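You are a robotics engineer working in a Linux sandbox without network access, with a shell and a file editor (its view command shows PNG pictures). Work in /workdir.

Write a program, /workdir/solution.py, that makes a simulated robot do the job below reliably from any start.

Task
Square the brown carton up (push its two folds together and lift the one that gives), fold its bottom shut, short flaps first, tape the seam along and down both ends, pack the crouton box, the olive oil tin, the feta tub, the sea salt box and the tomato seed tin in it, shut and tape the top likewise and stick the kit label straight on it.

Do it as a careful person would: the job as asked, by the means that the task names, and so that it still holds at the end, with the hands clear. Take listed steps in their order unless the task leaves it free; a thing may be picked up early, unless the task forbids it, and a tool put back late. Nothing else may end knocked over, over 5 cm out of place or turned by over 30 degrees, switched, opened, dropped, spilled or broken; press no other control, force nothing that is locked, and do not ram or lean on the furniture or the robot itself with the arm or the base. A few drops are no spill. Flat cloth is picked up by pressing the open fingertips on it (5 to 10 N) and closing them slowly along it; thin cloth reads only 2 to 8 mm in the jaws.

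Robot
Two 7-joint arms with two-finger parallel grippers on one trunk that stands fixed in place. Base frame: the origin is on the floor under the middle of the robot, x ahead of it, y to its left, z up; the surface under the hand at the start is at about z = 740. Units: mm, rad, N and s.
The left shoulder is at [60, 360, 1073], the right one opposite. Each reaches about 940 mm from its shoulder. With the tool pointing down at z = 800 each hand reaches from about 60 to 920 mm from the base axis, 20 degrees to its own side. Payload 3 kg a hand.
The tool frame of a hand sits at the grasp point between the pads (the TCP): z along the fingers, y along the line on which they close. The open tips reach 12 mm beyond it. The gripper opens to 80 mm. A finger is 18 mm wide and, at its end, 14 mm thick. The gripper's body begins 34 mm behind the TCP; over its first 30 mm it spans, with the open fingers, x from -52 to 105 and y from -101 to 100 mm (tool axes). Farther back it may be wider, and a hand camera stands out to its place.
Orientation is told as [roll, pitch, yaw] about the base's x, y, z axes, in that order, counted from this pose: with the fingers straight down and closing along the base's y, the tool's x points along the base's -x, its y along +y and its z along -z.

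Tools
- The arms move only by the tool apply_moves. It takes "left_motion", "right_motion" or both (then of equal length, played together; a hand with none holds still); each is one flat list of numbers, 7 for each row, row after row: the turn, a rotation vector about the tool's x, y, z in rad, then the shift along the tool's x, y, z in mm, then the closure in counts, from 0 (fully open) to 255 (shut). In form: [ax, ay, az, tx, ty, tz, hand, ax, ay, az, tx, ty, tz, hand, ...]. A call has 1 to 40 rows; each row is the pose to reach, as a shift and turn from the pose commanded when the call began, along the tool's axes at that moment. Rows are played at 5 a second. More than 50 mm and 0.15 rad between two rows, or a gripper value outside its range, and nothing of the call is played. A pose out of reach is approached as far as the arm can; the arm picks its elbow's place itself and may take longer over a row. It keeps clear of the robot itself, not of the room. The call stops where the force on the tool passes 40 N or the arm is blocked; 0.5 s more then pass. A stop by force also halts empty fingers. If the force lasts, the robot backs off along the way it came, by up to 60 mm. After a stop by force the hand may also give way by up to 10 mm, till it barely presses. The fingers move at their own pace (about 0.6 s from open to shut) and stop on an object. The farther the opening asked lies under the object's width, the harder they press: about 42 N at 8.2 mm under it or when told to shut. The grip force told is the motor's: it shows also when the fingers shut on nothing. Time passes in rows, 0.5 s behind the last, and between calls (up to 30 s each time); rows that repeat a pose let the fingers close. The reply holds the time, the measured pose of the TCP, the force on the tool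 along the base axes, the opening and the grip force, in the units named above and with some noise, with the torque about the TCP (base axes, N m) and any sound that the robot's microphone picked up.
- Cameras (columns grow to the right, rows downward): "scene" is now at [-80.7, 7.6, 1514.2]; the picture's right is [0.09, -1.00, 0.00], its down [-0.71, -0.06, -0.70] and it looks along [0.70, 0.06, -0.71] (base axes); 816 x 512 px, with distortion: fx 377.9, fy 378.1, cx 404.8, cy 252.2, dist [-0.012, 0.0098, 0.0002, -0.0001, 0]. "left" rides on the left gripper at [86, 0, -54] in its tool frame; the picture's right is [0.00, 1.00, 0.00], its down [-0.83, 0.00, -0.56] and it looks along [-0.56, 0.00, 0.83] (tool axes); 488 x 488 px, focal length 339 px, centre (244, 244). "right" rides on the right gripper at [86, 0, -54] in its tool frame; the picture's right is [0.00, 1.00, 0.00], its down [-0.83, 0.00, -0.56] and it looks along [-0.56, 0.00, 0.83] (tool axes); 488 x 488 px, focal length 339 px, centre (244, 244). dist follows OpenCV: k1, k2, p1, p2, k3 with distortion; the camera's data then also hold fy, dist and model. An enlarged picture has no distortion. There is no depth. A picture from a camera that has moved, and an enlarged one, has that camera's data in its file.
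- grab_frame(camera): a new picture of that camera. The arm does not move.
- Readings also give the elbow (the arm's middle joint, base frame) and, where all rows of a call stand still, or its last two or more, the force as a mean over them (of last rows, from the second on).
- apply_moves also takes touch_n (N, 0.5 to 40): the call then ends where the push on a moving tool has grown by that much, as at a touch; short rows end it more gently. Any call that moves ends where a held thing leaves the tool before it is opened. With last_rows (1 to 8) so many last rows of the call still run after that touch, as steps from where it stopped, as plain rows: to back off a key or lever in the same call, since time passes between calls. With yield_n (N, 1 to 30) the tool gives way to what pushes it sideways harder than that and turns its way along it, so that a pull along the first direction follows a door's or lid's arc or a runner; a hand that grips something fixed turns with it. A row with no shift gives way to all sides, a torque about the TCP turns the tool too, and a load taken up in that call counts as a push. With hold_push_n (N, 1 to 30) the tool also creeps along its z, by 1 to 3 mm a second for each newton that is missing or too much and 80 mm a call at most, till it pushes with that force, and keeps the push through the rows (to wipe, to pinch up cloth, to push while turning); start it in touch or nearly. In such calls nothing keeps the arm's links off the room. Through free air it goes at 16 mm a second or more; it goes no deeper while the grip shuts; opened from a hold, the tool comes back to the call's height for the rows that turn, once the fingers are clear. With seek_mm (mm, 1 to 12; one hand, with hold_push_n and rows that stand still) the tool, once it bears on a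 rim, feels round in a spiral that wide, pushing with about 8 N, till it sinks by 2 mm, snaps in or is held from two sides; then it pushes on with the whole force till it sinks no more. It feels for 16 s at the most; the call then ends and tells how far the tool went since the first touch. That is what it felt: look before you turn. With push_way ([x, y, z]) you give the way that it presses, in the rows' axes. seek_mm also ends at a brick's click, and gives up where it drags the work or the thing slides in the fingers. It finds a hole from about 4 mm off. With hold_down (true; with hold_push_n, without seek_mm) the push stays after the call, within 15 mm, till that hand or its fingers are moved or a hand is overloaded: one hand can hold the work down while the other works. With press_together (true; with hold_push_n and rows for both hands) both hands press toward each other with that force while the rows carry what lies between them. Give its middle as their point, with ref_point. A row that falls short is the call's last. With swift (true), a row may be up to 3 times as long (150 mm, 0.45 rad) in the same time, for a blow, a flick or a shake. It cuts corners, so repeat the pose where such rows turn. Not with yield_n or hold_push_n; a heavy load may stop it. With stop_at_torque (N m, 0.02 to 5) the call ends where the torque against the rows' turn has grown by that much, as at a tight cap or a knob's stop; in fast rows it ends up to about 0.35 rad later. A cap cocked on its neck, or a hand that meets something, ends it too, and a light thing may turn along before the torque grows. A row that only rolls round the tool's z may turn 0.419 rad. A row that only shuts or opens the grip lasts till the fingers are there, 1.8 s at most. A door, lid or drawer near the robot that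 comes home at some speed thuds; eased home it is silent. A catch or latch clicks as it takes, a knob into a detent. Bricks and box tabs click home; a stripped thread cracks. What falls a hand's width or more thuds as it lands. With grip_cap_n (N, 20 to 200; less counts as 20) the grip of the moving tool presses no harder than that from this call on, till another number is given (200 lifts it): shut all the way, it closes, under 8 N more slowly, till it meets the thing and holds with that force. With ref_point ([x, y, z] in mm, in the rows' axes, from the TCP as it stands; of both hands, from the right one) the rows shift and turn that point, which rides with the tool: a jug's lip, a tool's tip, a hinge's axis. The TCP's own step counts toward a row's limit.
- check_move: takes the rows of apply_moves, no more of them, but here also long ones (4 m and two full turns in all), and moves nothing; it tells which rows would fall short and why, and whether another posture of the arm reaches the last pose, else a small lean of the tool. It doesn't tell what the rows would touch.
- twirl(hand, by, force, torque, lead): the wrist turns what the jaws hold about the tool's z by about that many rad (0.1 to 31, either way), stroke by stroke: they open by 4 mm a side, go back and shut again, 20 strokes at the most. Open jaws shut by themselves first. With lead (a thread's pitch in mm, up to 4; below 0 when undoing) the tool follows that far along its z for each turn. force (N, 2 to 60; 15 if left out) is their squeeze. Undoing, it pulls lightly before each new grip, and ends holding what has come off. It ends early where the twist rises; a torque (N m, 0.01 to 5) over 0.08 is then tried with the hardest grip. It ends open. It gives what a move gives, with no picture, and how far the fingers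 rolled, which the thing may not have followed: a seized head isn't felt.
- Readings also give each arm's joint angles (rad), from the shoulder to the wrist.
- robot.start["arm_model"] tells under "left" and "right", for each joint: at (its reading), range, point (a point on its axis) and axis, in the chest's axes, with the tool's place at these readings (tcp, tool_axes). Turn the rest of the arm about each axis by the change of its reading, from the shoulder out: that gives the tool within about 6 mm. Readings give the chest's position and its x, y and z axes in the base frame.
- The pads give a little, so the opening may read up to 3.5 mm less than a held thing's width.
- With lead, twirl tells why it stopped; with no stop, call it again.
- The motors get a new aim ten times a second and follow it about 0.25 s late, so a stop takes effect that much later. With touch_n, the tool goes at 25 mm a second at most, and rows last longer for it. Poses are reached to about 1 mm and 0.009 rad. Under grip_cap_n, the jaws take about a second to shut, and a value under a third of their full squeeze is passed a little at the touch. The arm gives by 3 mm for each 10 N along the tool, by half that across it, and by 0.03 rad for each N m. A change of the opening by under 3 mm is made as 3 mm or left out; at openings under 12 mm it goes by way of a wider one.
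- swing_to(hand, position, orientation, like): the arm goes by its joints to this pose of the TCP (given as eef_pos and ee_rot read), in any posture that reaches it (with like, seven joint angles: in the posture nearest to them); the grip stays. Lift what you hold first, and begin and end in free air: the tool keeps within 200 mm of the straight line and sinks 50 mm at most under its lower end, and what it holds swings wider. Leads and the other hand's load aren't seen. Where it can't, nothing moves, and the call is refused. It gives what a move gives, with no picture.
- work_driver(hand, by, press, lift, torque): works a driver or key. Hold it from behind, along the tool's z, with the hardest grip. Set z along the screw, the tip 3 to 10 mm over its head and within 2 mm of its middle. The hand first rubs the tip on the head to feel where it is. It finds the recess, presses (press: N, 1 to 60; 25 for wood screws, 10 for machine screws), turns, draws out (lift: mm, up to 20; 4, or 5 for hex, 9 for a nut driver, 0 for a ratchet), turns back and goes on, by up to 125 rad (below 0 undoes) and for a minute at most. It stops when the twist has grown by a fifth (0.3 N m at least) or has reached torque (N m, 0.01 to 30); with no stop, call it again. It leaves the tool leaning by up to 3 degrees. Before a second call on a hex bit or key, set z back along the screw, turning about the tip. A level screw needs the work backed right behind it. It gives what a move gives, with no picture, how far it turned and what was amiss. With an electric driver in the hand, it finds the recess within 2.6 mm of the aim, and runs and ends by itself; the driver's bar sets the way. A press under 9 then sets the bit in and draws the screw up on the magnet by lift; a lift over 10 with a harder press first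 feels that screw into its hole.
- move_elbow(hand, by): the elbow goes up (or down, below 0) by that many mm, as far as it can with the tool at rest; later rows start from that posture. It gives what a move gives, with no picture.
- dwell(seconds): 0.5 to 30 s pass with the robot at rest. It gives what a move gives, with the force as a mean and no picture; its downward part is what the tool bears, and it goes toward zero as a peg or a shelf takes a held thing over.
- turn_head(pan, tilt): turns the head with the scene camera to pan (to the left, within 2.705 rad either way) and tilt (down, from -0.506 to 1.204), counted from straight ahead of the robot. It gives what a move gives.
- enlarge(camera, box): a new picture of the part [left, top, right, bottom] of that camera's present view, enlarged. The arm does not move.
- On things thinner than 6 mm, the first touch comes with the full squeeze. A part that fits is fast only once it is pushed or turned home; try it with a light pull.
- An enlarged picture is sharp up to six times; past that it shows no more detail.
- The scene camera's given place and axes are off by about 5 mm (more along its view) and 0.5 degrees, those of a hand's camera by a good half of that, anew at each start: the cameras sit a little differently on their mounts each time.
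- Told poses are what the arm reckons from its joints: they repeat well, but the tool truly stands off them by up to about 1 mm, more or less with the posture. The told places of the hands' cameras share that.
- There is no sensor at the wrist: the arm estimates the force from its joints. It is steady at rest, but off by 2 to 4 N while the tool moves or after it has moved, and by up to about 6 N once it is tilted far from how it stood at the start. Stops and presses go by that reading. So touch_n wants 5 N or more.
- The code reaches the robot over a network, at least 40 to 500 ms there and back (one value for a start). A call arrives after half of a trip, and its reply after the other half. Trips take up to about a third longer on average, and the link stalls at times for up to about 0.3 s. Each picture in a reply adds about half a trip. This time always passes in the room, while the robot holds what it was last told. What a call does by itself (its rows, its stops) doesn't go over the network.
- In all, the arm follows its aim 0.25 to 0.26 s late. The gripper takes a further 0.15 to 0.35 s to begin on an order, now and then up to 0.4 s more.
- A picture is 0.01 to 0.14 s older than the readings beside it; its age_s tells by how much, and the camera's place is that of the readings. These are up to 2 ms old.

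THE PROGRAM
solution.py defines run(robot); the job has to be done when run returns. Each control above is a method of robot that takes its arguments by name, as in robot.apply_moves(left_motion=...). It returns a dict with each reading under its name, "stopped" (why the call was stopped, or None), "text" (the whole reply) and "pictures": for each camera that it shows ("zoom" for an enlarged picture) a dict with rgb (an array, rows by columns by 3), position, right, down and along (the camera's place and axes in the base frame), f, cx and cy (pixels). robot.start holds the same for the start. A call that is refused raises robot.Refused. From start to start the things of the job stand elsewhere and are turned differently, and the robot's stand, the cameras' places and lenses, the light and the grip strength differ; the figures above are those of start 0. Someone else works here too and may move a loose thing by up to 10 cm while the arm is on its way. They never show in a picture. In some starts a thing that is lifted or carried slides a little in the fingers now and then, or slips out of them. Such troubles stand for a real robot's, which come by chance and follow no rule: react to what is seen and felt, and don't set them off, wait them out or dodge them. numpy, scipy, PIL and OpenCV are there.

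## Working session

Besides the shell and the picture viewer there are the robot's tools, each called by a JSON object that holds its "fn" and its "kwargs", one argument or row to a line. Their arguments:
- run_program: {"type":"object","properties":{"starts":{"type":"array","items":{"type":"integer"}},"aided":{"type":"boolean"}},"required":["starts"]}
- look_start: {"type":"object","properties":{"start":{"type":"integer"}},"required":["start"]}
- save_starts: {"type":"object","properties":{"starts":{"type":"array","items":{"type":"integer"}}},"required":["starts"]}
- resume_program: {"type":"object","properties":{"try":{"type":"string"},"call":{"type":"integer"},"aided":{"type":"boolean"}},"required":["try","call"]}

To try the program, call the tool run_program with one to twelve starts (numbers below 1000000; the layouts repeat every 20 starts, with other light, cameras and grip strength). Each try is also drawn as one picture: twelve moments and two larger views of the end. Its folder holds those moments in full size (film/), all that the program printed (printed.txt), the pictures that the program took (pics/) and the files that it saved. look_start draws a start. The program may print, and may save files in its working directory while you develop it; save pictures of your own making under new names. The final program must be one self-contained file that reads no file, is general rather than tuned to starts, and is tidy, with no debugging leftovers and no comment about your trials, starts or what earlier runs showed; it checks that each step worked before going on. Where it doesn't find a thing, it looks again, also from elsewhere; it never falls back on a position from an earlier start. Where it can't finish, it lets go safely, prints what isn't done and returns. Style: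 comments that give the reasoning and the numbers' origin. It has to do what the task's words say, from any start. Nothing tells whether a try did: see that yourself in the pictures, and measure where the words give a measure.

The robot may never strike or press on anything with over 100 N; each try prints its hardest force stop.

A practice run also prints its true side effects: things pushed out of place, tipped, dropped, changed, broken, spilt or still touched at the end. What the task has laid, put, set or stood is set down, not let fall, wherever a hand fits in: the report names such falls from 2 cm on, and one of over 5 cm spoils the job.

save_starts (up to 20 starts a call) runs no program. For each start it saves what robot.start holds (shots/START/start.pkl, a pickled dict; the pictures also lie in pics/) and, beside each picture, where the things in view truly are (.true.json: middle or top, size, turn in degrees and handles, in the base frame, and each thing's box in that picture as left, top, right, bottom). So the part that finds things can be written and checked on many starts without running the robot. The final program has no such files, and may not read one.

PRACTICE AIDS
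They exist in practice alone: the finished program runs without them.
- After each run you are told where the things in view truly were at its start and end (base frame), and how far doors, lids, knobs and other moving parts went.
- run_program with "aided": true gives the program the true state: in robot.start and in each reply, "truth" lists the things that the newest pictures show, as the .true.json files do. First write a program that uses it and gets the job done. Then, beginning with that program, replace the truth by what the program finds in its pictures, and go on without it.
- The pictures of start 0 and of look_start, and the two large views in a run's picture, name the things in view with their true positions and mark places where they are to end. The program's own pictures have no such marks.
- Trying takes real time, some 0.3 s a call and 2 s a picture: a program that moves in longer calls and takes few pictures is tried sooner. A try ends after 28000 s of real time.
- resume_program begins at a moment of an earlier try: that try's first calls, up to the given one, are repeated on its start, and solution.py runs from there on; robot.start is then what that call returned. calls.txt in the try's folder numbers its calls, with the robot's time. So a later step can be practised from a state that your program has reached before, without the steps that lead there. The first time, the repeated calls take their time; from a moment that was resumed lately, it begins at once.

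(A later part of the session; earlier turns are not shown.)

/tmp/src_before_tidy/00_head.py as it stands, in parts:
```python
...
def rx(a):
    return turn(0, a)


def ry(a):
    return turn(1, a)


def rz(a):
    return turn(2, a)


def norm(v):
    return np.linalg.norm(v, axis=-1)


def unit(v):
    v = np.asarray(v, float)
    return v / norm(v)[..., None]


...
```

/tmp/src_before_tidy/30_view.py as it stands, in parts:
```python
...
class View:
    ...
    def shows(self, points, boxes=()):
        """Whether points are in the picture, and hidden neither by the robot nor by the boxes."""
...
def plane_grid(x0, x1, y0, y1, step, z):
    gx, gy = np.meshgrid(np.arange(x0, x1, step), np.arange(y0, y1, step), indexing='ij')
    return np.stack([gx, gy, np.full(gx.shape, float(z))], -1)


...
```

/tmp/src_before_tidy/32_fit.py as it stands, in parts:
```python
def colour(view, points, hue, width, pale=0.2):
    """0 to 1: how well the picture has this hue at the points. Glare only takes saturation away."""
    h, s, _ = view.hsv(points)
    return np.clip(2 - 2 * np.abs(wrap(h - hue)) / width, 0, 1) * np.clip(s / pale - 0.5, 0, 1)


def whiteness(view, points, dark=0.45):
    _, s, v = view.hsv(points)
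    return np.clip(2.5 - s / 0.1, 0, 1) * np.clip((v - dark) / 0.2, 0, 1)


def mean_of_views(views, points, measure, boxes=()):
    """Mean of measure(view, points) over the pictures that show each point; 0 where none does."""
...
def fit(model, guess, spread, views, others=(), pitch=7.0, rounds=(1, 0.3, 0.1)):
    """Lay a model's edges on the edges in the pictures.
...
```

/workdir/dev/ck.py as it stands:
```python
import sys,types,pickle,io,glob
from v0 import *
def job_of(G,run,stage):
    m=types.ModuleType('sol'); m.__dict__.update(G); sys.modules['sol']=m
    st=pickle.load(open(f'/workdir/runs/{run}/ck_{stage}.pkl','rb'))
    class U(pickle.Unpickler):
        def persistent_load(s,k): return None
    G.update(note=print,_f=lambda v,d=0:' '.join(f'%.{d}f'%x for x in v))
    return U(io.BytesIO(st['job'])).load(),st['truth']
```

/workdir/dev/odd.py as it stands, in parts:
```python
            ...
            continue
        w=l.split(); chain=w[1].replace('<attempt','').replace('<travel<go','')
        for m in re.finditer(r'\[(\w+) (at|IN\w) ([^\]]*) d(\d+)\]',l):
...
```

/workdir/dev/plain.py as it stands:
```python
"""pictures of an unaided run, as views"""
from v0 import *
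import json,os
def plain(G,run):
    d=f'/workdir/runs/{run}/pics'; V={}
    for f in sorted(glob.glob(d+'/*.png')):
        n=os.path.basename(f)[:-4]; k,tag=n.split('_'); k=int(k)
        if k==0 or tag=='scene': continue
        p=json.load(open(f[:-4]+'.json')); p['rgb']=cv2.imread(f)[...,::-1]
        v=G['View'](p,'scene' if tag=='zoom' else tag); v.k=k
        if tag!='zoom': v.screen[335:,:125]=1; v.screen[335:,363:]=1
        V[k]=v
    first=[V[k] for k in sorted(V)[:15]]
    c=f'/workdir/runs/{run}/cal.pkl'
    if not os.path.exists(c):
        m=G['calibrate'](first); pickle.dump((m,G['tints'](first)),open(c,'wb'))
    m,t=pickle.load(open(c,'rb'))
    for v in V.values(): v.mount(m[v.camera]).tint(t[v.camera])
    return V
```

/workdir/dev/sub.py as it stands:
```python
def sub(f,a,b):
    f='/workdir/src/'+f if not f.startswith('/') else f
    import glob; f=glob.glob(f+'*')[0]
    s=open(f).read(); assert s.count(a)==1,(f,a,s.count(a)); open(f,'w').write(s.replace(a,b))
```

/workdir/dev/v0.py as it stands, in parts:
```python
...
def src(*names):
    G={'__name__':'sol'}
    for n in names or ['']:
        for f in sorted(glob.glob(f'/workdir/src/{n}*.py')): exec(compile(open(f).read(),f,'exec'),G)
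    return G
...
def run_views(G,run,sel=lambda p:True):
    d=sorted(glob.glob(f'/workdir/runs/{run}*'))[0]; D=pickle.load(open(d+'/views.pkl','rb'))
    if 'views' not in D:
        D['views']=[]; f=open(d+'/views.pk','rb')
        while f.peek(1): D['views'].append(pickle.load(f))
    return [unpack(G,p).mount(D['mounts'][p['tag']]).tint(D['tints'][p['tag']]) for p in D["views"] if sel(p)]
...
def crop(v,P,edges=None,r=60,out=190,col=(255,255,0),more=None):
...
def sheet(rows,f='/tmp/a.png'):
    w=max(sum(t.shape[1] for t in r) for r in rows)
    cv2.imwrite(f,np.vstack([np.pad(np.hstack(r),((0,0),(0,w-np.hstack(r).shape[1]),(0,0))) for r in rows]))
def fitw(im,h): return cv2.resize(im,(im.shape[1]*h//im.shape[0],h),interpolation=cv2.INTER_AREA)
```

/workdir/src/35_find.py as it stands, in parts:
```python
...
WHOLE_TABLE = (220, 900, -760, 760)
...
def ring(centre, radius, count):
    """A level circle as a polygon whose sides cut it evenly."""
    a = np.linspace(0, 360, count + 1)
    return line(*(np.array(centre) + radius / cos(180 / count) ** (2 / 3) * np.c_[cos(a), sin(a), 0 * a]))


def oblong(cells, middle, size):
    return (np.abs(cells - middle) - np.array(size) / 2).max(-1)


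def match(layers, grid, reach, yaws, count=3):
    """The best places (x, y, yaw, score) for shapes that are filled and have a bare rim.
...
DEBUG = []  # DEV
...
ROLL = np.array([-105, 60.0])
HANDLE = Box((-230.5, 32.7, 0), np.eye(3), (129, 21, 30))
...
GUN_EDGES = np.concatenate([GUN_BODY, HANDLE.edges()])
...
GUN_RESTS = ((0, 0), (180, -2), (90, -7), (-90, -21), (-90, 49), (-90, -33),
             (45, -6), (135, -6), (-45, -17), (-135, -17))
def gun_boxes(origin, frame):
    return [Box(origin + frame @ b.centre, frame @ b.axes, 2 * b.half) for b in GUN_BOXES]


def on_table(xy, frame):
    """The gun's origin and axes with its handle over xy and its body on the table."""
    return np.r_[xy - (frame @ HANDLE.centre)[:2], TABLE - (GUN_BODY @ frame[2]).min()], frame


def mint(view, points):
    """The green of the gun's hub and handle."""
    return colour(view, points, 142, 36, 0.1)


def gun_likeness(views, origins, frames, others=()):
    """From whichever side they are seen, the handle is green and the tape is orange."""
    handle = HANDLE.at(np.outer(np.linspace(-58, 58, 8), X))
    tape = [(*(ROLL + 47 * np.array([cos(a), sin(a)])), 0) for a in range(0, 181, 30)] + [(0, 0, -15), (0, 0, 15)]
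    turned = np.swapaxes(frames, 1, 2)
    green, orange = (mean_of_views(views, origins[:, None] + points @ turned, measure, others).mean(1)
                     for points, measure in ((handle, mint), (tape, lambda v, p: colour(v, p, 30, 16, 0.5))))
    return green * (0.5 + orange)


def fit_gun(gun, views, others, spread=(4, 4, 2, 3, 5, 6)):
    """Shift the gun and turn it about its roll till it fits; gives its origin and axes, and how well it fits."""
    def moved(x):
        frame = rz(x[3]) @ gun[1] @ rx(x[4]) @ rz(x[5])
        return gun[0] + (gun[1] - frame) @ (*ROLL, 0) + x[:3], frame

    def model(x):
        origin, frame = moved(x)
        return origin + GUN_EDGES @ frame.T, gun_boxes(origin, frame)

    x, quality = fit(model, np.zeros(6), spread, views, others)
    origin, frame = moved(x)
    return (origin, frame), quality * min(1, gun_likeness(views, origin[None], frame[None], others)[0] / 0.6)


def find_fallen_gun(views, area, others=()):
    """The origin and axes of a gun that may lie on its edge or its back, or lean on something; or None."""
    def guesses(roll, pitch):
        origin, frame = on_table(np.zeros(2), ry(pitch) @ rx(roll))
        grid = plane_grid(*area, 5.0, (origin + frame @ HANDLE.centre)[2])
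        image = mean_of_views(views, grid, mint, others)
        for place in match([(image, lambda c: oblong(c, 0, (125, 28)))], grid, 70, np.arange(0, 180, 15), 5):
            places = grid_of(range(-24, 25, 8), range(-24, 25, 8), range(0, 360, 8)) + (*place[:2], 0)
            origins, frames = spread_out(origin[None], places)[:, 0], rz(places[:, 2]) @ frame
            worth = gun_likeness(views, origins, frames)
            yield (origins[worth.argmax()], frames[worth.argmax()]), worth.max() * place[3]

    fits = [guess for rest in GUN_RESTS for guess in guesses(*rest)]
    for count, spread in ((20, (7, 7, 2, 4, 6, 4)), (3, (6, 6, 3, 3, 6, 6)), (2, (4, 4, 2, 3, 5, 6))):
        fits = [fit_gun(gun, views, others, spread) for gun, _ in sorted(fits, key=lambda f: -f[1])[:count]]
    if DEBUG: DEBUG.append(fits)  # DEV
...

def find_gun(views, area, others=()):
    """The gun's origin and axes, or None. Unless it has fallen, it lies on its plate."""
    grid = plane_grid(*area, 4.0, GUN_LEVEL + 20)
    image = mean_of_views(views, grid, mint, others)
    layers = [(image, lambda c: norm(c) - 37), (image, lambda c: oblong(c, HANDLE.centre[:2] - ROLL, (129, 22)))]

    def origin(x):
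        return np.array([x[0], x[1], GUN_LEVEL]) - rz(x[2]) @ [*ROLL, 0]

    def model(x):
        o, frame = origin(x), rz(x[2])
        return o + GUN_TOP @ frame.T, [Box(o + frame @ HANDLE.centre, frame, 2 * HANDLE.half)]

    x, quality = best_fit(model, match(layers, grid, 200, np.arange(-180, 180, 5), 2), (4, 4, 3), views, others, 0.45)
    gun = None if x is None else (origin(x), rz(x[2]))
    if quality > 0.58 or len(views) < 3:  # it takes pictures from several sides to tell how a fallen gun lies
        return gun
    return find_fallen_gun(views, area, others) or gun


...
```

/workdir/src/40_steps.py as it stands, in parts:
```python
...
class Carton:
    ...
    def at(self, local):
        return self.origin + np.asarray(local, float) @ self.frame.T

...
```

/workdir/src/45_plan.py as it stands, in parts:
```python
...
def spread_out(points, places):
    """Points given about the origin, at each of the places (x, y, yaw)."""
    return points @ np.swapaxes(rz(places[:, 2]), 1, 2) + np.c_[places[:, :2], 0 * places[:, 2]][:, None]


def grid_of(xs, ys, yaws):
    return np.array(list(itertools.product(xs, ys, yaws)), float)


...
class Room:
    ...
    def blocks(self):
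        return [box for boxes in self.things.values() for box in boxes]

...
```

View /tmp/a.png

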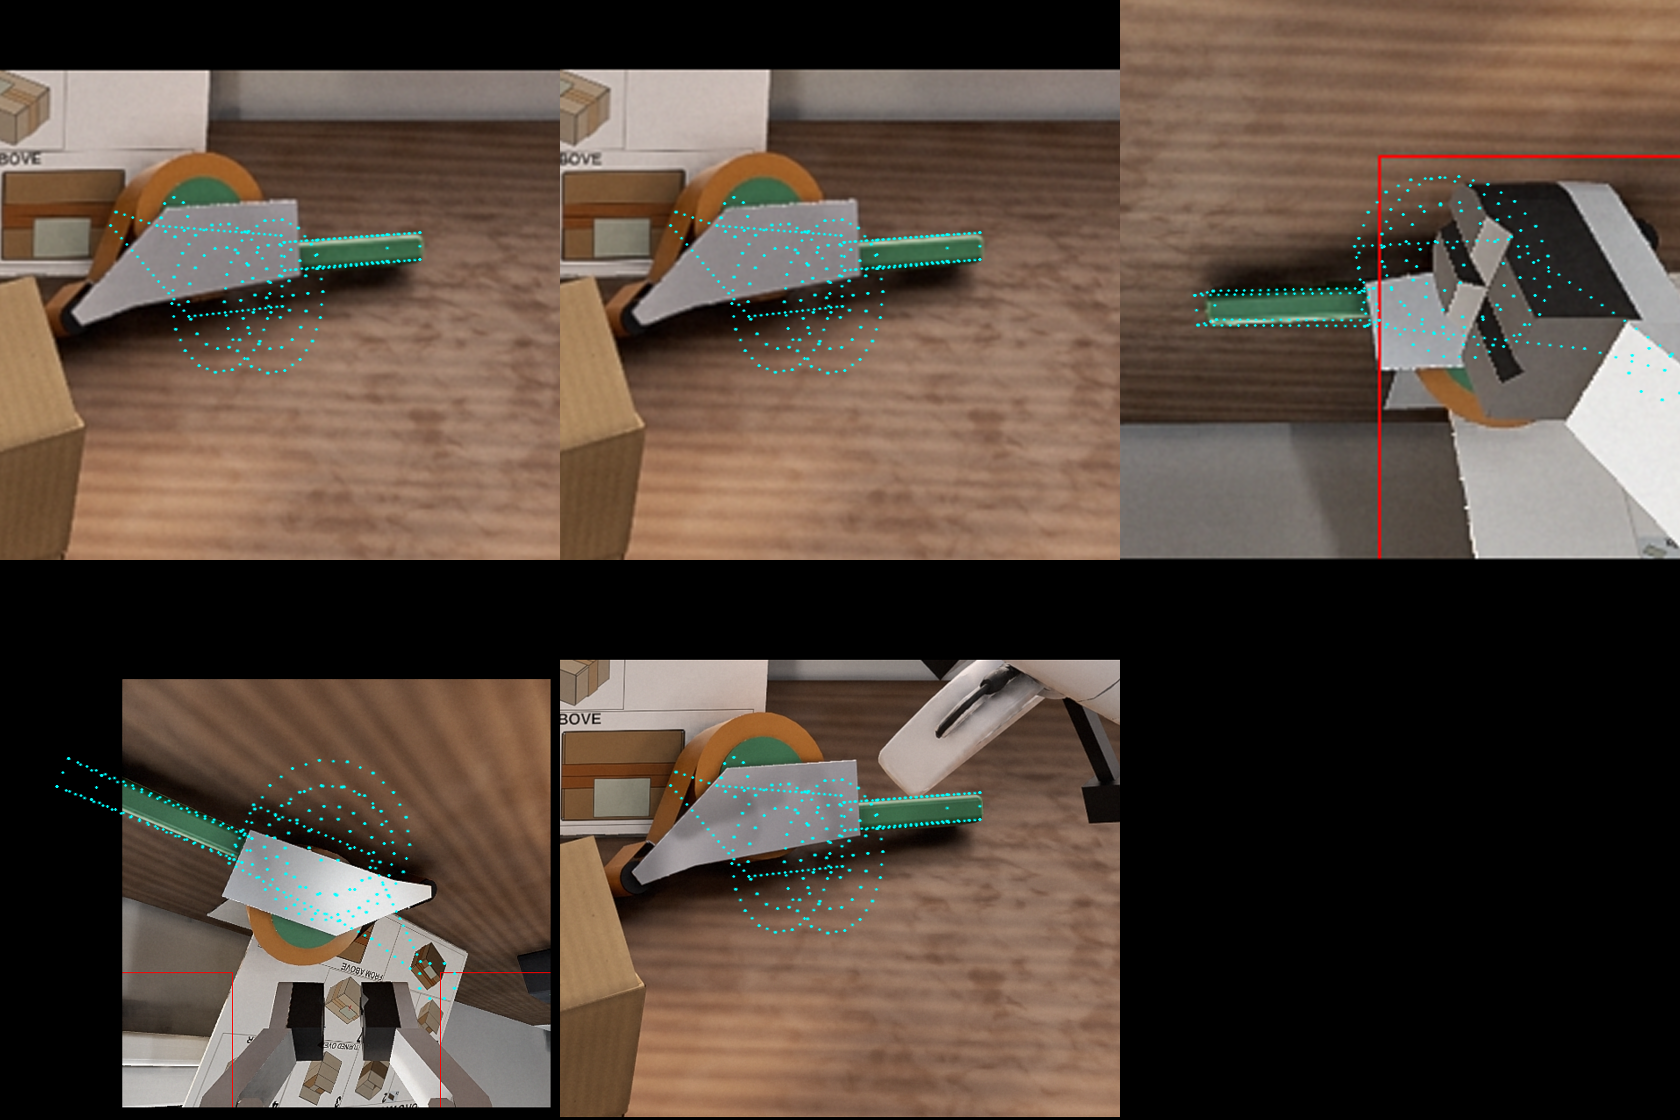

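```bash
cd /workdir && ls runs | tail -30; for r in 105_start111 105_start112; do echo $r; grep -n "lay_tape\|put_gun_back" runs/$r/log.txt | grep "swing\|travel" | cut -c1-60,60-230 | sed -E 's/<come_to_carton<lay_tape<attempt<tape<attempt//; s/<travel<go//; s/l:[-0-9 ]+F[-0-9 ]+o[0-9]+//' | cut -c1-150 | head -40; done; sed -n 185,319p src/40_steps.py
```

```text
099_start49
099_start50
099_start51
099_start54
099_start73
100_start100
100_start101
100_start102
100_start103
100_start104
100_start105
100_start106
100_start107
100_start108
100_start109
101_start24
102_start24
103_start24
104_start110
104_start111
104_start112
104_start113
104_start114
104_start115
104_start116
104_start117
104_start118
104_start119
105_start111
105_start112
105_start111
167:154 swing<grasp_gun<take_gun<lay_tape<attempt<tape<attempt t285.4  r:557 -407 1026 F -1 1 -1 o80
169:155 swing<grasp_gun<take_gun<lay_tape<attempt<tape<attempt t287.1  r:488 -405 959 F -1 -1 1 o80
171:156 swing<grasp_gun<take_gun<lay_tape<attempt<tape<attempt t288.4  r:442 -374 924 F 0 0 0 o80
174:157 move<ease<swing<grasp_gun<take_gun<lay_tape<attempt<tape<attempt t290.5  r:415 -352 910 F -1 -1 0 o80
176:158 move<ease<swing<grasp_gun<take_gun<lay_tape<attempt<tape<attempt t292.3  r:384 -326 897 F -1 -0 0 o80
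177:159 move<grasp_gun<take_gun<lay_tape<attempt<tape<attempt t293.4  r:386 -326 897 F -2 -0 0 o46
184:166 swing t308.9  r:555 -317 945 F -4 0 -4 o22
185:167 swing t311.8  r:661 -301 972 F -2 -1 -6 o22
186:168 swing t313.9  r:747 -304 1013 F -3 -0 -6 o22
187:169 swing t316.0  r:800 -381 1163 F -3 -2 -6 o22
188:170 swing t318.6  r:630 -215 1183 F -1 -0 -6 o22
189:171 move t319.7  r:630 -214 1182 F -2 1 -4 o22
190:172 swing t321.5  r:630 -214 1182 F -3 1 -5 o22
191:173 swing t323.2  r:630 -214 1182 F -3 1 -5 o22
192:174 move t324.4  r:630 -214 1182 F -3 2 -5 o22
218:193 swing<stand_by<lay_tape<attempt<tape<attempt t353.5  r:556 -78 1111 F -2 -1 3 o22
219:194 swing<stand_by<lay_tape<attempt<tape<attempt t355.4  r:556 -78 1111 F -1 -0 3 o22
220:195 move<stand_by<lay_tape<attempt<tape<attempt t357.1  r:556 -78 1111 F -1 -0 2 o22
224:198 swing<lay_tape<attempt<tape<attempt t368.5  r:413 197 1074 F -2 -0 -4 o22
225:199 swing<lay_tape<attempt<tape<attempt t370.2  r:413 197 1074 F -2 0 -5 o22
226:200 move<lay_tape<attempt<tape<attempt t371.8  r:412 198 1074 F -2 -0 -5 o22
264:231 swing<stand_by<lay_tape<attempt<tape<attempt t418.0  r:399 224 1092 F -2 -0 -5 o22
265:232 swing<stand_by<lay_tape<attempt<tape<attempt t419.8  r:398 224 1092 F -2 -0 -4 o22
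266:233 move<stand_by<lay_tape<attempt<tape<attempt t422.2  r:398 224 1092 F -2 -1 -4 o22
268:235 swing<put_gun_back<attempt<tape<attempt t429.4  r:590 -197 1028 F -1 -0 -4 o22
269:236 swing<put_gun_back<attempt<tape<attempt t433.0  r:528 -297 1016 F -2 0 -5 o22
271:237 swing<put_gun_back<attempt<tape<attempt t434.5  r:474 -310 942 F -1 1 -6 o22
272:238 swing<put_gun_back<attempt<tape<attempt t436.0  r:415 -326 886 F -0 -0 -5 o22
273:239 move<put_gun_back<attempt<tape<attempt t437.8  r:417 -324 885 F -2 -0 -5 o22
105_start112
149:136 swing<grasp_gun<take_gun<lay_tape<attempt<tape<attempt t302.3  r:679 -354 973 F 2 2 0 o80
150:137 swing<grasp_gun<take_gun<lay_tape<attempt<tape<attempt t304.4  r:584 -375 898 F 1 -0 1 o80
151:138 move<grasp_gun<take_gun<lay_tape<attempt<tape<attempt t306.3  r:585 -375 897 F 1 1 0 o46
158:145 swing t321.6  r:638 -312 910 F 1 -1 -4 o22
159:146 swing t324.0  r:660 -260 965 F 4 -1 -4 o22
160:147 swing t327.0  r:676 -229 1049 F 3 -2 -5 o22
161:148 swing t329.3  r:682 -222 1158 F 3 -3 -3 o22
162:149 swing t330.9  r:687 -217 1182 F 2 -2 -5 o22
163:150 move t332.2  r:687 -218 1182 F 2 -2 -4 o22
164:151 swing t334.5  r:687 -218 1182 F 2 -2 -5 o22
165:152 swing t336.6  r:687 -217 1182 F 3 -3 -5 o22
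166:153 swing t338.7  r:687 -217 1182 F 4 -2 -4 o22
167:154 move t340.5  r:687 -217 1182 F 4 -2 -4 o22
193:173 swing<stand_by<lay_tape<attempt<tape<attempt t376.8  r:617 -78 1113 F 3 -1 3 o22
194:174 swing<stand_by<lay_tape<attempt<tape<attempt t380.2  r:617 -78 1113 F 3 -2 4 o22
195:175 move<stand_by<lay_tape<attempt<tape<attempt t381.5  r:617 -78 1113 F 3 -2 4 o22
199:178 swing<lay_tape<attempt<tape<attempt t394.4  r:475 200 1075 F 3 -2 -5 o22
200:179 swing<lay_tape<attempt<tape<attempt t396.6  r:475 200 1075 F 3 -1 -4 o22
201:180 swing<lay_tape<attempt<tape<attempt t399.4  r:476 200 1075 F 3 -1 -4 o22
202:181 move<lay_tape<attempt<tape<attempt t402.1  r:476 200 1075 F 3 -1 -5 o22
244:216 swing<stand_by<lay_tape<attempt<tape<attempt t464.2  r:461 227 1082 F 3 -1 -3 o22
245:217 swing<stand_by<lay_tape<attempt<tape<attempt t467.1  r:461 227 1082 F 3 -2 -4 o22
246:218 move<stand_by<lay_tape<attempt<tape<attempt t469.0  r:461 227 1082 F 4 -2 -4 o22
248:220 swing<put_gun_back<attempt<tape<attempt t476.0  r:672 -218 1049 F 3 -1 -4 o22
249:221 swing<put_gun_back<attempt<tape<attempt t477.9  r:660 -246 992 F 2 -1 -0 o0 heard: thud STOP stopped (right hand): the held thing left the too
250:# AGAIN put_gun_back (right hand): the held thing left the tool ['put_gun_back:2440', 'go:1835', 'travel:538', '<genexpr>:538', 'swing:517']
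255:226 swing<find_again<take_gun<put_gun_back<attempt<tape<attempt t488.2  r:643 -254 1091 F 1 -0 -1 o14
256:227 move<find_again<take_gun<put_gun_back<attempt<tape<attempt t489.6  r:643 -254 1091 F 2 -1 -1 o14
257:228 swing<find_again<take_gun<put_gun_back<attempt<tape<attempt t492.6  r:580 -366 1081 F 1 1 -1 o14
258:229 swing<find_again<take_gun<put_gun_back<attempt<tape<attempt t494.8  r:477 -483 1078 F 0 0 2 o14
259:230 swing<find_again<take_gun<put_gun_back<attempt<tape<attempt t496.9  r:380 -540 1100 F 2 -1 1 o14
260:231 move<find_again<take_gun<put_gun_back<attempt<tape<attempt t498.8  r:380 -540 1100 F 0 -0 -0 o80
270:237 swing<drag_gun<take_gun<put_gun_back<attempt<tape<attempt t511.4  r:628 -506 1064 F -1 -1 0 o80 [tape at 834 -320 767 y-103 t176 d7]
271:238 swing<drag_gun<take_gun<put_gun_back<attempt<tape<attempt t513.8  r:817 -355 919 F 1 -1 1 o80
272:239 move<drag_gun<take_gun<put_gun_back<attempt<tape<attempt t515.7  r:815 -356 918 F 2 0 0 o12
286:252 swing<find_again<take_gun<put_gun_back<attempt<tape<attempt t536.4  r:706 -355 1031 F 1 1 -0 o12
287:253 move<find_again<take_gun<put_gun_back<attempt<tape<attempt t537.8  r:706 -355 1031 F 1 1 0 o12
288:254 swing<find_again<take_gun<put_gun_back<attempt<tape<attempt t540.3  r:380 -540 1100 F 2 -0 1 o12
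289:255 move<find_again<take_gun<put_gun_back<attempt<tape<attempt t542.2  r:380 -540 1101 F 1 0 1 o80
295:261 swing<search<find_again<take_gun<put_gun_back<attempt<tape<attempt t554.1  r:380 -540 1100 F -0 -0 0 o80
        return self.step((point + normal * (CARD + gap) - r @ (-9, edge, 12), r, 0))

    def fingers_on(self, side, x, y, height, opening, lean=0):
        """Fingertips over the shut top, the camera and the lean toward the hand's own end."""
        return self.step(tip_on((x, y, 7.5 + height), Z, leaning(side, lean), opening))

    def steadying(self, height):
        """The left hand on the far flap, beyond the reach of the gun as it goes down the left end."""
        return self.fingers_on(1, 45, -50, height, 17)

    def gun(self, y, height, angle):
        """The gun's origin and axes with its roller across the seam; at angle 0 it points down."""
        ahead = np.array([0, sin(angle), -cos(angle)])
        return self.at((0, y, 7.5 + height)), self.frame @ axes(-X, ahead)

    def inside(self, y, z, opening, lean=0):
        """A hand in the open carton. It is 157 deep with its camera and fits only at x = 26."""
        return self.at((26, y, z - self.origin[2])), self.frame @ rx(lean) @ DOWN, opening

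    def reaching_in(self, level, end):
        """The way of a hand into the carton, with the leans that it needs there for a thing that goes to an end."""
        return ([self.inside(0, CARRY_LEVEL, 0), self.inside(0, level, 0)]
                + [self.inside(end * 20, level, 0, end * 9), self.inside(-end * 26, LOWEST, 0, -end * 10)] * abs(end))

    def label(self, laid, up=0, opening=0, away=0):
        """The left hand as it rolls the label out over the near flap and half of the tape."""
        r = axes((0, -cos(62), -sin(62)), X)
        return self.step((np.array([-42, laid - 57, 7.5 + up]) - r[:, 2] * (109.5 - laid + away), r, opening))


def find_carton(views, guess, others, spread):
    """The carton near the guess, and the share of its edges that were seen.

    spread: how far off the guess may be in place, in yaw, in skew and in the flaps' angles.
    """
    def carton(x):
        return Carton(x[:2], x[2], guess.bottom_up, x[3], x[4:], guess.taped)

    x = np.r_[guess.xy, guess.yaw, guess.skew, guess.flaps]
    spread = np.repeat(spread, (2, 1, 1, 4)) * np.repeat((1, not guess.taped), 4)
    # The flaps are fitted when the place is known, as the search is surer with fewer unknowns.
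    for part in ((1, 1, 1, 1, 0, 0, 0, 0), (0, 0, 0, 0, 1, 1, 1, 1), (0.3,) * 8):
        x, quality = fit(lambda x: carton(x).outline(), x, spread * part + 1e-3, views, others, 12, (1, 0.3))
    return carton(x), quality


def search_carton(views, guess, others, spread):
    """Like find_carton, for a carton that may have been moved by 100 mm and turned."""
    def carton(x):
        return Carton(x[:2], x[2], guess.bottom_up, guess.skew, guess.flaps, guess.taped)

    shifts = [s for s in grid_of(range(-105, 106, 30), range(-105, 106, 30), (-14, 0, 14)) if norm(s[:2]) < 125]
    fits = [fit(lambda x: carton(x).outline(), np.r_[guess.xy, guess.yaw] + s, (11, 11, 5), views, others, 30, (1,))
            for s in shifts]
    return max((find_carton(views, carton(x), others, spread) for x, _ in sorted(fits, key=lambda f: -f[1])[:4]),
               key=lambda f: f[1])


def taped_share(views, c):
    """The shares of the right tail, the seam and the left tail that show tape.

    Tape takes the blue out of the card's colour. Where it glares, another picture shows that.
    """
    def blue(view, points):
        r, _, b = np.moveaxis(view.light(view.project(points)), -1, 0)
        return b - r

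    shares = []
    for leg, normal in enumerate(np.array([-Y, Z, Y]) @ c.frame.T):
        lines = np.array([np.linspace(*c.lane(x)[leg:leg + 2], 14)[1:-1] for x in (-38, -14, 14, 38)])
        step = np.zeros(lines.shape[1])
        for v in views:
            if unit(v.eye - lines[0, 0]) @ normal > 0.15:
                b = blue(v, lines)
                step = np.maximum(step, (b[::3].max(0) - b[1:3].max(0)) * v.shows(lines).all(0))
        if DEBUG: DEBUG.append(step.round(2))  # DEV
        shares.append(np.mean(step > 0.25))
    return np.array(shares)


def wall_grip(centre, yaw, roll, gap, tilt=None):
    """Open jaws against both end walls; roll turns the carton over, about its seam.

    The wrists lean up by 12 degrees at both ends of the turn; the camera starts below.
    """
    tilt = 12 * (roll / 90 - 1) if tilt is None else tilt
    return [placed(tip_on((0, s * (END + gap), 9), s * Y, axes((0, -s * cos(tilt), sin(tilt)), -Z), 80),
                   centre, rz(yaw) @ ry(roll)) for s in (1, -1)]


def turn_over(start, goal, height, gap=-3.3):
    """The steps that turn the carton over; it is held at this height when bottom up."""
    top = TABLE + 235  # its open flaps then clear the feeder
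    steps = [wall_grip(np.r_[start.xy, z], start.yaw, 0, gap) for z in (height, top)]
    steps += [wall_grip(np.r_[start.xy + (goal.xy - start.xy) * u, top], start.yaw + (goal.yaw - start.yaw) * u,
                        180 * u, gap) for u in np.linspace(0, 1, 13)[1:]]
    return steps + [wall_grip(np.r_[goal.xy, 2 * TABLE + 190 - height], goal.yaw, 180, gap)]


# The jaws take the handle at its front end, near the gun's centre of weight. They lean 25 degrees
# toward the roller, which keeps the wrist within its range all the way round the carton.
GUN_GRIP = (np.array([-176, 32.7, 5.0]), ry(-25) @ DOWN @ rz(180), 22)


def gun_at(pose, grip):
    """The gun's origin and axes, from the pose of the hand and its grip."""
    frame = pose[1] @ grip[1].T
    return pose[0] - frame @ grip[0], frame


def find_gun_grip(views, pose, guess):
    """How the hand holds the gun, or None. The handle can slide and tip in the jaws."""
    def grip(x):
        return guess[0] + (x[0], 0, x[1]), ry(x[2]) @ guess[1], 0

    def model(x):
        origin, frame = gun_at(pose, grip(x))
        return origin + edges @ frame.T, gun_boxes(origin, frame)[:4]

    edges = np.concatenate([GUN_TOP, ring((*ROLL, -24.5), 54.3, 20), ring((0, 0, -24.5), 12.4, 8)])
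    fits = [fit(model, (0, 0, 0), spread, views, (), 3) for spread in ((1.5, 1.5, 1), (5, 4, 4), (9, 6, 7))]
    x, quality = max(fits, key=lambda f: f[1])
    note('gun grip', _f(x, 1), 'q%.2f' % quality)  # DEV
    return grip(x) if quality > 0.42 else None


# The roller's way (y, height, the gun's angle): up the right end, along the seam, down the left end.
TAPE_WAY = [(-175, -50, 5), (-136, -50, 5), (-136, 12, 5), (0, 12, 5), (112, 12, 5), (112, 12, -58), (136, 12, -58),
            (136, -62, -58), (136, -62, -35), (175, -30, -35)]


def label_grip(label, opening):
    """The label's first 28.5 mm stand out over the feeder's bar and tip up into the slanting jaws."""
    r = axes((cos(50), 0, -sin(50)), Y)
    return placed((np.array([-28.5, 0, 0]) - 25 * r[:, 2], r, opening), np.r_[label[:2], LABEL_LEVEL], rz(label[2]))
```

```bash
cd /workdir && cat > /tmp/e.py <<'E'
from sub import sub
import re
s=open('src/35_find.py').read()
a=s.index('def gun_likeness'); b=s.index('def find_gun(')
new='''def gun_likeness(views, origins, frames, others=()):
    """0 to 1: the handle is green, and so is the hub on one side; on the other side is the grey plate."""
    def placed_points(points):
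        return origins[:, None] + np.array(points, float) @ np.swapaxes(frames, 1, 2)

    handle = placed_points(HANDLE.at(np.outer(np.linspace(-58, 44, 8), X)))
    hub = placed_points(ring((*ROLL, 25), 26, 8)[:, 0])
    plate = placed_points([(x, y, -29) for x in (-170, -130, -85) for y in (25, 62)] + [(-55, 30, -29), (-25, 13, -29)])
    total, count = np.zeros((2, len(origins)))
    for v in views:
        facing = (unit(v.eye - hub.mean(1)) * frames[:, :, 2]).sum(1)[:, None]
        for points, weight, looks in ((hub, facing, mint(v, hub)), (plate, -facing, whiteness(v, plate, 0.1))):
            weight = np.maximum(weight, 0) * v.shows(points, others)
            total, count = total + (weight * looks).sum(1), count + weight.sum(1)
    return mean_of_views(views, handle, mint, others).mean(1) * (0.25 + 0.75 * (total + 0.5) / (count + 1))


def gun_turned(gun, roll, pitch=0, yaw=0):
    """The gun turned about its own axes through the handle's front end."""
    frame = gun[1] @ rx(roll) @ ry(pitch) @ rz(yaw)
    return gun[0] + (gun[1] - frame) @ HANDLE.at(64 * X), frame


def fit_gun(gun, views, others, spread=(4, 4, 3, 5, 3, 3)):
    """Shift and turn the gun till it fits; gives its origin and axes, and how well it fits."""
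    def moved(x):
        origin, frame = gun_turned(gun, *x[3:])
        return origin + x[:3], frame

    def model(x):
        origin, frame = moved(x)
        return origin + GUN_EDGES @ frame.T, gun_boxes(origin, frame)

    x, quality = fit(model, np.zeros(6), spread, views, others)
    origin, frame = moved(x)
    return (origin, frame), quality * min(1, gun_likeness(views, origin[None], frame[None], others)[0] / 0.7)


def find_fallen_gun(views, area, others=()):
    """The origin and axes of a gun that may lie on its edge or its back, or lean on something; or None."""
    def guesses(roll, pitch):
        origin, frame = on_table(np.zeros(2), ry(pitch) @ rx(roll))
        grid = plane_grid(*area, 5.0, (origin + frame @ HANDLE.centre)[2])
        image = mean_of_views(views, grid, mint, others)
        for place in match([(image, lambda c: oblong(c, 0, (125, 28)))], grid, 70, np.arange(0, 180, 15), 5):
            places = grid_of(range(-24, 25, 8), range(-24, 25, 8), range(0, 360, 8)) + (*place[:2], 0)
            origins, frames = spread_out(origin[None], places)[:, 0], rz(places[:, 2]) @ frame
            worth = gun_likeness(views, origins, frames)
            yield (origins[worth.argmax()], frames[worth.argmax()]), worth.max() * place[3]

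    def refit(fits, count, spread):
        return [fit_gun(gun, views, others, spread) for gun, _ in sorted(fits, key=lambda f: -f[1])[:count]]

    fits = refit([guess for rest in GUN_RESTS for guess in guesses(*rest)], 20, (7, 7, 5, 7, 4, 4))
    # The handle alone fits however the gun is rolled about it.
    fits += [fit_gun(gun_turned(gun, roll), views, others, (5, 5, 5, 9, 3, 3))
             for gun, _ in refit(fits, 2, (4, 4, 3, 5, 3, 3)) for roll in range(0, 360, 24)]
    fits = refit(refit(fits, 4, (6, 6, 5, 6, 4, 4)), 2, (3, 3, 3, 4, 2, 2))
    if DEBUG: DEBUG.append(fits)  # DEV
    gun, quality = max(fits, key=lambda f: f[1], default=(None, 0))
    return gun if quality > 0.45 else None


'''
open('src/35_find.py','w').write(s[:a]+new+s[b:])
E
./py /tmp/e.py
cat > dev/fallen_test.py <<'E'
from plain import *
from ck import job_of
G=src(); globals().update(G)
def err(g,t): return '%3.0f/%3.0f(%d,%d)'%(norm(g[0]+g[1]@(-141.5,49.5,0)-t['centre']),norm(g[0]+g[1]@(-234,32.7,0)-t['handles'][0]) if 'handles' in t else -1,*Rotation.from_matrix(g[1]).as_euler('xyz',degrees=True)[:2])
def test(run,V,others,T=None):
    T=T or V[-1].info['truth']['green tape gun']; DEBUG[:]=[0]; t=time.time()
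    g=find_fallen_gun(V,WHOLE_TABLE,others); F=sorted(DEBUG[-1],key=lambda f:-f[1]); DEBUG.clear()
    print(run,len(V),'%.0fs'%(time.time()-t),' '.join('%.2f:%s L%.2f'%(q,err(g,T),gun_likeness(V,g[0][None],g[1][None],others)[0]) for g,q in F[:4]),flush=True)
    return F[0][0]
if __name__=='__main__':
    V=plain(G,'104_start111'); T=dict(centre=(481,-418,773))
    for ks in ([219,220,221,222,223],[234,235,236,237,238,244,245],[234,235,236,237,238,244,245,250,251,259,260]): g=test('111',[V[k] for k in ks],(),T)
    g,q=fit_gun(g,[V[227],V[228]],()); print('  refit %.2f'%q,err(g,T))
    V=plain(G,'104_start112'); T=dict(centre=(880,-316,785))
    for ks in (range(228,233),range(245,250)): g=test('112',[V[k] for k in ks],(),T); print(g[0]+g[1]@(-141.5,49.5,0))
    g,q=fit_gun(g,[V[237],V[238]],()); print('  refit %.2f'%q,err(g,T))
    for run,c,d,st in (('090_start53',349,999,'tape_bottom'),('090_start53',184,189,'tape_bottom'),('089_start53',181,999,'tape_bottom'),('084_start53',193,999,'tape_bottom'),('077_start15',189,999,'tape_bottom')):
        V=run_views(G,run,lambda p:c<p["call"]<=d); job,_=job_of(G,run,st); o=job.blocks('tape gun')
        for n in sorted({5,9,len(V)}):
            if n<=len(V): g=test(run,V[:n],o)
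        if d==189:
            W=run_views(G,run,lambda p:p['call']==193); g,q=fit_gun(g,W,o); print('  refit %.2f'%q,err(g,W[0].info['truth']['green tape gun']))
    run='092_start53'; job,_=job_of(G,run,'tape_bottom'); o=job.blocks('tape gun')
    for a,b in ((222,226),(238,242),(254,258),(254,270),(254,299)):
        g=test(run,run_views(G,run,lambda p:a<p["call"]<=b),o)
        for c in (230,246):
            W=run_views(G,run,lambda p:p['call'] in (c,c+1)); 
            for w in (W[:1],W): g2,q=fit_gun(g,w,o); print('   refit %.2f'%q,err(g2,W[0].info['truth']['green tape gun']),end='')
        print()
E
./py dev/fallen_test.py
```

```text
(no output)
```

```bash
cd /workdir && cat py; ./py dev/fallen_test.py; echo rc $?
```

```text
#!/bin/bash
PYTHONPATH=/workdir/dev:$PYTHONPATH exec python "$@"
rc 0
```

```bash
cd /workdir && sed -i "s/^G=src(); globals().update(G)/MAIN=__name__=='__main__'; G=src(); globals().update(G)/; s/^if __name__=='__main__':/if MAIN:/" dev/fallen_test.py && ./py dev/fallen_test.py
```

```text
111 5 6s 0.68:  2/ -1(-176,3) L0.98 0.68:  2/ -1(-176,3) L0.98
111 7 6s 0.67:  1/ -1(-176,3) L0.99 0.66:  1/ -1(-175,3) L0.99
111 11 8s 0.65:  1/ -1(-176,3) L0.99 0.65:  1/ -1(-176,3) L0.99
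  refit 0.61   2/ -1(-175,3)
112 5 4s 0.44:915/ -1(47,-21) L0.71 0.40:922/ -1(50,-14) L0.78
[598.5450784  554.22558518 805.35601243]
112 5 4s 0.42:920/ -1(48,-19) L0.77 0.30:928/ -1(42,-13) L0.90
[603.39620986 560.95333321 796.34985696]
  refit 0.00 920/ -1(48,-19)
090_start53 5 5s 0.34:924/973(52,-15) L0.89 0.34:925/974(52,-15) L0.89
090_start53 9 9s 0.25:912/943(52,-9) L0.70 0.25:913/942(61,-4) L0.71
090_start53 15 13s 0.36:172/ 22(-97,0) L0.82 0.36:186/ 36(-69,1) L0.76
090_start53 5 6s 0.65:  3/  4(-90,48) L0.72 0.65:  3/  4(-90,48) L0.72
  refit 0.68   3/  4(-90,46)
089_start53 5 6s 0.70:  3/  3(-90,48) L0.97 0.69:  3/  4(-91,48) L0.97
089_start53 9 10s 0.62:  3/  4(-89,48) L0.88 0.62:  3/  4(-89,48) L0.88
089_start53 15 15s 0.62:  3/  4(-89,48) L0.86 0.62:  3/  4(-89,48) L0.86
084_start53 5 6s 0.72:  2/  3(-89,-21) L0.87 0.72:  1/  3(-89,-21) L0.87
084_start53 9 10s 0.71:  2/  3(-90,-21) L0.92 0.71:  2/  3(-90,-21) L0.92
084_start53 15 14s 0.70:  2/  2(-90,-21) L0.90 0.70:  2/  2(-90,-20) L0.90
077_start15 5 4s 0.41:993/913(-149,-22) L0.59 0.41:990/911(-150,-23) L0.59
077_start15 8 7s 0.62:  3/  4(-176,-1) L0.91 0.62:  2/  4(-176,-1) L0.91
092_start53 4 5s 0.66:  3/  2(-176,0) L0.98 0.66:  2/  2(-176,0) L0.98
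   refit 0.62   4/  5(-173,-3)   refit 0.55   3/  3(-177,-1)   refit 0.66   3/  4(-175,-1)   refit 0.57   3/  3(-178,0)
092_start53 4 5s 0.67:  3/  2(-176,0) L0.98 0.67:  3/  2(-176,0) L0.98
   refit 0.62   4/  5(-173,-1)   refit 0.55   3/  3(-177,-1)   refit 0.65   3/  4(-175,-1)   refit 0.56   3/  4(-178,0)
092_start53 4 5s 0.67:  3/  2(-176,0) L0.98 0.67:  3/  2(-176,0) L0.98
   refit 0.61   4/  4(-173,-1)   refit 0.55   3/  3(-177,-1)   refit 0.65   3/  4(-175,-1)   refit 0.57   3/  3(-179,0)
092_start53 8 9s 0.64:  2/  2(-176,0) L0.96 0.63:  2/  2(-176,0) L0.96
   refit 0.60   4/  4(-173,-2)   refit 0.56   3/  2(-178,0)   refit 0.63   3/  4(-175,0)   refit 0.56   3/  3(-177,-1)
092_start53 14 15s 0.63:  3/  2(-178,0) L0.96 0.62:  3/  2(-178,0) L0.96
   refit 0.58   3/  2(179,1)   refit 0.54   3/  2(-178,0)   refit 0.65   3/  4(-175,-1)   refit 0.57   3/  3(-178,0)
```

```bash
cd /workdir && cat > /tmp/t.py <<'E'
from plain import *
G=src(); globals().update(G)
def desc(g): return '%s %s'%(np.round(g[0]+g[1]@(-141.5,49.5,0)),np.round(Rotation.from_matrix(g[1]).as_euler('xyz',degrees=True)))
V=plain(G,'104_start112')
W=[V[k] for k in range(228,233)]
F=Rotation.from_euler('xyz',(-57,-18,122),degrees=True).as_matrix(); g=(np.array([847,-316,785])-F@(-141.5,49.5,0),F)
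R=[]
for roll in range(0,360,24):
    g2,q=fit_gun(gun_turned(g,roll),W+[V[237],V[238]],(),(5,5,5,9,3,3)); print(roll,'%.2f'%q,desc(g2),'%.2f'%gun_likeness(W,g2[0][None],g2[1][None])[0]); R.append((q,g2))
g=max(R,key=lambda r:r[0])[1]
for i in range(3): g,q=fit_gun(g,W+[V[237],V[238]],()); print(q,desc(g))
print(fit_gun(g,W,())[1])
E=g[0]+GUN_EDGES@g[1].T; P=g[0]+g[1]@(-141.5,49.5,0)
sheet([[crop(V[k],P,E,r=220,out=500) for k in (230,232,237)],[fitw(V[k].rgb[...,::-1],330) for k in (228,231,232)]])
E
./py /tmp/t.py
```

```text
0 0.16 [ 846. -316.  784.] [-57. -18. 122.] 0.28
24 0.16 [ 854. -319.  778.] [-57. -18. 122.] 0.27
48 0.06 [ 835. -319.  785.] [-17. -17. 120.] 0.12
72 0.17 [ 844. -324.  794.] [ 32. -16. 120.] 0.32
96 0.00 [ 851. -320.  821.] [ 39. -13. 122.] 0.00
120 0.20 [ 851. -326.  808.] [ 32. -17. 121.] 0.45
144 0.25 [ 873. -307.  818.] [ 93. -20. 119.] 0.46
168 0.44 [ 873. -293.  808.] [125. -16. 117.] 0.74
192 0.02 [ 871. -301.  788.] [157. -13. 114.] 0.02
216 0.21 [ 861. -311.  800.] [156. -19. 122.] 0.35
240 0.19 [ 873. -306.  812.] [157. -20. 124.] 0.30
264 0.30 [ 870. -295.  799.] [-150.  -17.  115.] 0.56
288 0.23 [ 860. -313.  800.] [-140.  -21.  126.] 0.41
312 0.05 [ 864. -305.  786.] [-101.  -17.  119.] 0.08
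336 0.05 [ 866. -307.  784.] [-92. -13. 114.] 0.06
0.47280329989862385 [ 878. -289.  804.] [126. -14. 113.]
0.5137129941653742 [ 886. -285.  796.] [127. -12. 112.]
0.5919496480839948 [ 893. -286.  788.] [128.  -5. 103.]
0.6792371475797122
```

View /tmp/a.png

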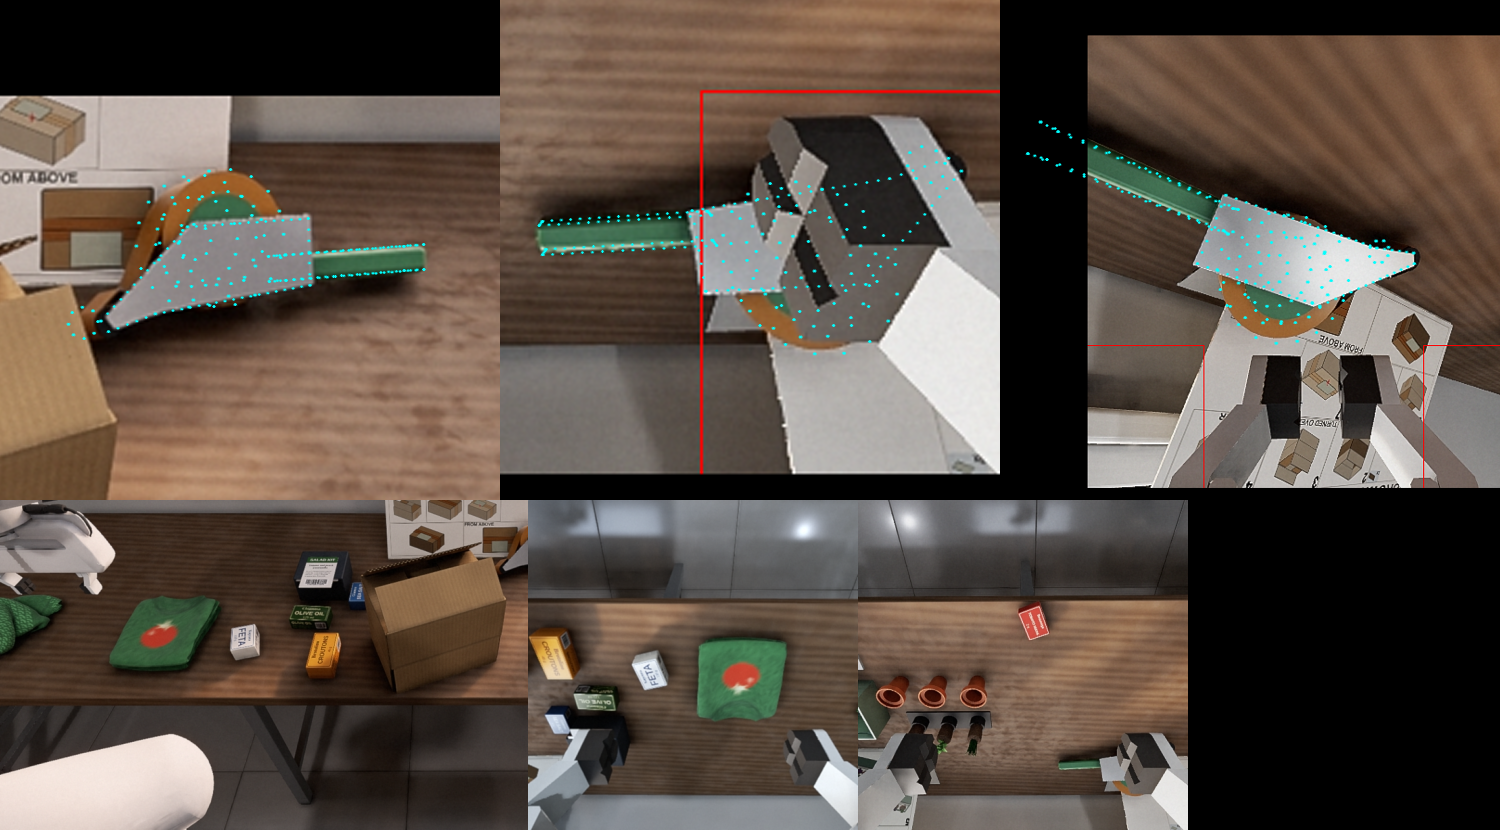

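```bash
cd /workdir && cat > /tmp/e.py <<'E'
from sub import sub
sub('35_','''    """0 to 1: the handle is green, and so is the hub on one side; on the other side is the grey plate."""''',
'''    """0 to 1: the handle is green and the tape orange; one side shows the green hub, the other the grey plate."""''')
sub('35_','''    hub = placed_points(ring((*ROLL, 25), 26, 8)[:, 0])
''','''    hub, tape = placed_points(ring((*ROLL, 25), 26, 8)[:, 0]), placed_points(ring((*ROLL, 0), 47, 12)[:7, 0])
''')
sub('35_','''    return mean_of_views(views, handle, mint, others).mean(1) * (0.25 + 0.75 * (total + 0.5) / (count + 1))
''','''    orange = mean_of_views(views, tape, lambda v, p: colour(v, p, 30, 16, 0.4), others).mean(1)
    return (mean_of_views(views, handle, mint, others).mean(1) * (0.25 + 0.75 * (total + 0.5) / (count + 1))
            * np.minimum(1, 0.4 + 2 * orange))
''')
sub('35_','''        grid = plane_grid(*area, 5.0, (origin + frame @ HANDLE.centre)[2])
''','''        grid = plane_grid(*np.add(area, (0, 130, 0, 0)), 5.0, (origin + frame @ HANDLE.centre)[2])  # up to the wall
''')
sub('35_','''    fits = refit(refit(fits, 4, (6, 6, 5, 6, 4, 4)), 2, (3, 3, 3, 4, 2, 2))
''','''    for count, scale in ((5, 1.7), (3, 1.7), (2, 1.2), (2, 0.7)):
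        fits = refit(fits, count, scale * np.array((4, 4, 3, 4, 3, 3)))
''')
E
./py /tmp/e.py; ./py dev/fallen_test.py
```

```text
111 5 5s 0.57:  2/ -1(-176,3) L0.58 0.56:  2/ -1(-176,3) L0.58
111 7 6s 0.63:  1/ -1(-176,3) L0.66 0.62:  1/ -1(-176,3) L0.66
111 11 9s 0.65:  1/ -1(-176,3) L0.81 0.65:  1/ -1(-176,3) L0.81
  refit 0.57   2/ -1(-175,3)
112 5 4s 0.70: 32/ -1(127,-1) L0.90 0.69: 32/ -1(127,-1) L0.90
[ 899.89711386 -291.04545567  783.02739645]
112 5 5s 0.70: 32/ -1(127,-1) L0.90 0.69: 31/ -1(127,-1) L0.90
[ 898.84095157 -290.60353428  783.81684676]
  refit 0.58  31/ -1(132,-5)
090_start53 5 6s 0.17:1043/1021(-59,-35) L0.58 0.12:1015/1000(-45,-39) L0.47
090_start53 9 11s 0.24:919/939(-84,-21) L0.53 0.22:921/935(-85,-39) L0.56
090_start53 15 17s 0.53:  2/  3(-90,-28) L0.58 0.53:  2/  3(-90,-28) L0.57
090_start53 5 6s 0.64:  3/  4(-90,48) L0.72 0.64:  3/  4(-90,48) L0.72
  refit 0.64   3/  4(-90,46)
089_start53 5 7s 0.70:  3/  3(-90,48) L0.97 0.70:  3/  4(-91,48) L0.97
089_start53 9 11s 0.62:  3/  4(-89,48) L0.88 0.62:  3/  4(-89,48) L0.88
089_start53 15 18s 0.62:  3/  4(-89,48) L0.86 0.61:  3/  4(-90,48) L0.86
084_start53 5 7s 0.72:  2/  3(-89,-21) L0.87 0.72:  2/  3(-89,-21) L0.87
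084_start53 9 11s 0.71:  2/  3(-90,-21) L0.92 0.71:  2/  3(-90,-21) L0.92
084_start53 15 19s 0.70:  2/  2(-90,-21) L0.90 0.70:  2/  2(-90,-20) L0.90
077_start15 5 6s 0.36:  5/  8(176,-2) L0.35 0.35:  5/  8(176,-2) L0.35
077_start15 8 9s 0.62:  3/  4(-176,-1) L0.91 0.62:  2/  5(-176,-1) L0.91
092_start53 4 7s 0.67:  3/  2(-176,0) L0.98 0.67:  3/  2(-176,0) L0.98
   refit 0.62   5/  6(-173,0)   refit 0.55   3/  3(-177,-1)   refit 0.64   3/  4(-175,-1)   refit 0.57   3/  3(-178,0)
092_start53 4 6s 0.67:  3/  2(-176,0) L0.98 0.67:  3/  2(-176,0) L0.98
   refit 0.58   3/  4(-176,-1)   refit 0.55   3/  3(-177,-1)   refit 0.66   3/  4(-175,-1)   refit 0.57   3/  3(-178,0)
092_start53 4 6s 0.67:  2/  2(-176,0) L0.98 0.67:  3/  2(-176,0) L0.98
   refit 0.60   4/  4(-173,-2)   refit 0.55   3/  2(-178,0)   refit 0.64   3/  4(-175,-1)   refit 0.57   3/  3(-178,0)
092_start53 8 10s 0.64:  2/  2(-176,0) L0.96 0.64:  2/  2(-176,0) L0.96
   refit 0.61   4/  4(-173,-2)   refit 0.57   3/  2(-178,0)   refit 0.63   4/  6(-175,0)   refit 0.57   3/  3(-178,0)
092_start53 14 18s 0.62:  3/  2(-178,0) L0.96 0.62:  3/  2(-178,0) L0.96
   refit 0.60   6/ 11(-173,1)   refit 0.54   3/  3(-178,0)   refit 0.66   3/  4(-175,-1)   refit 0.57   3/  3(-178,0)
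```

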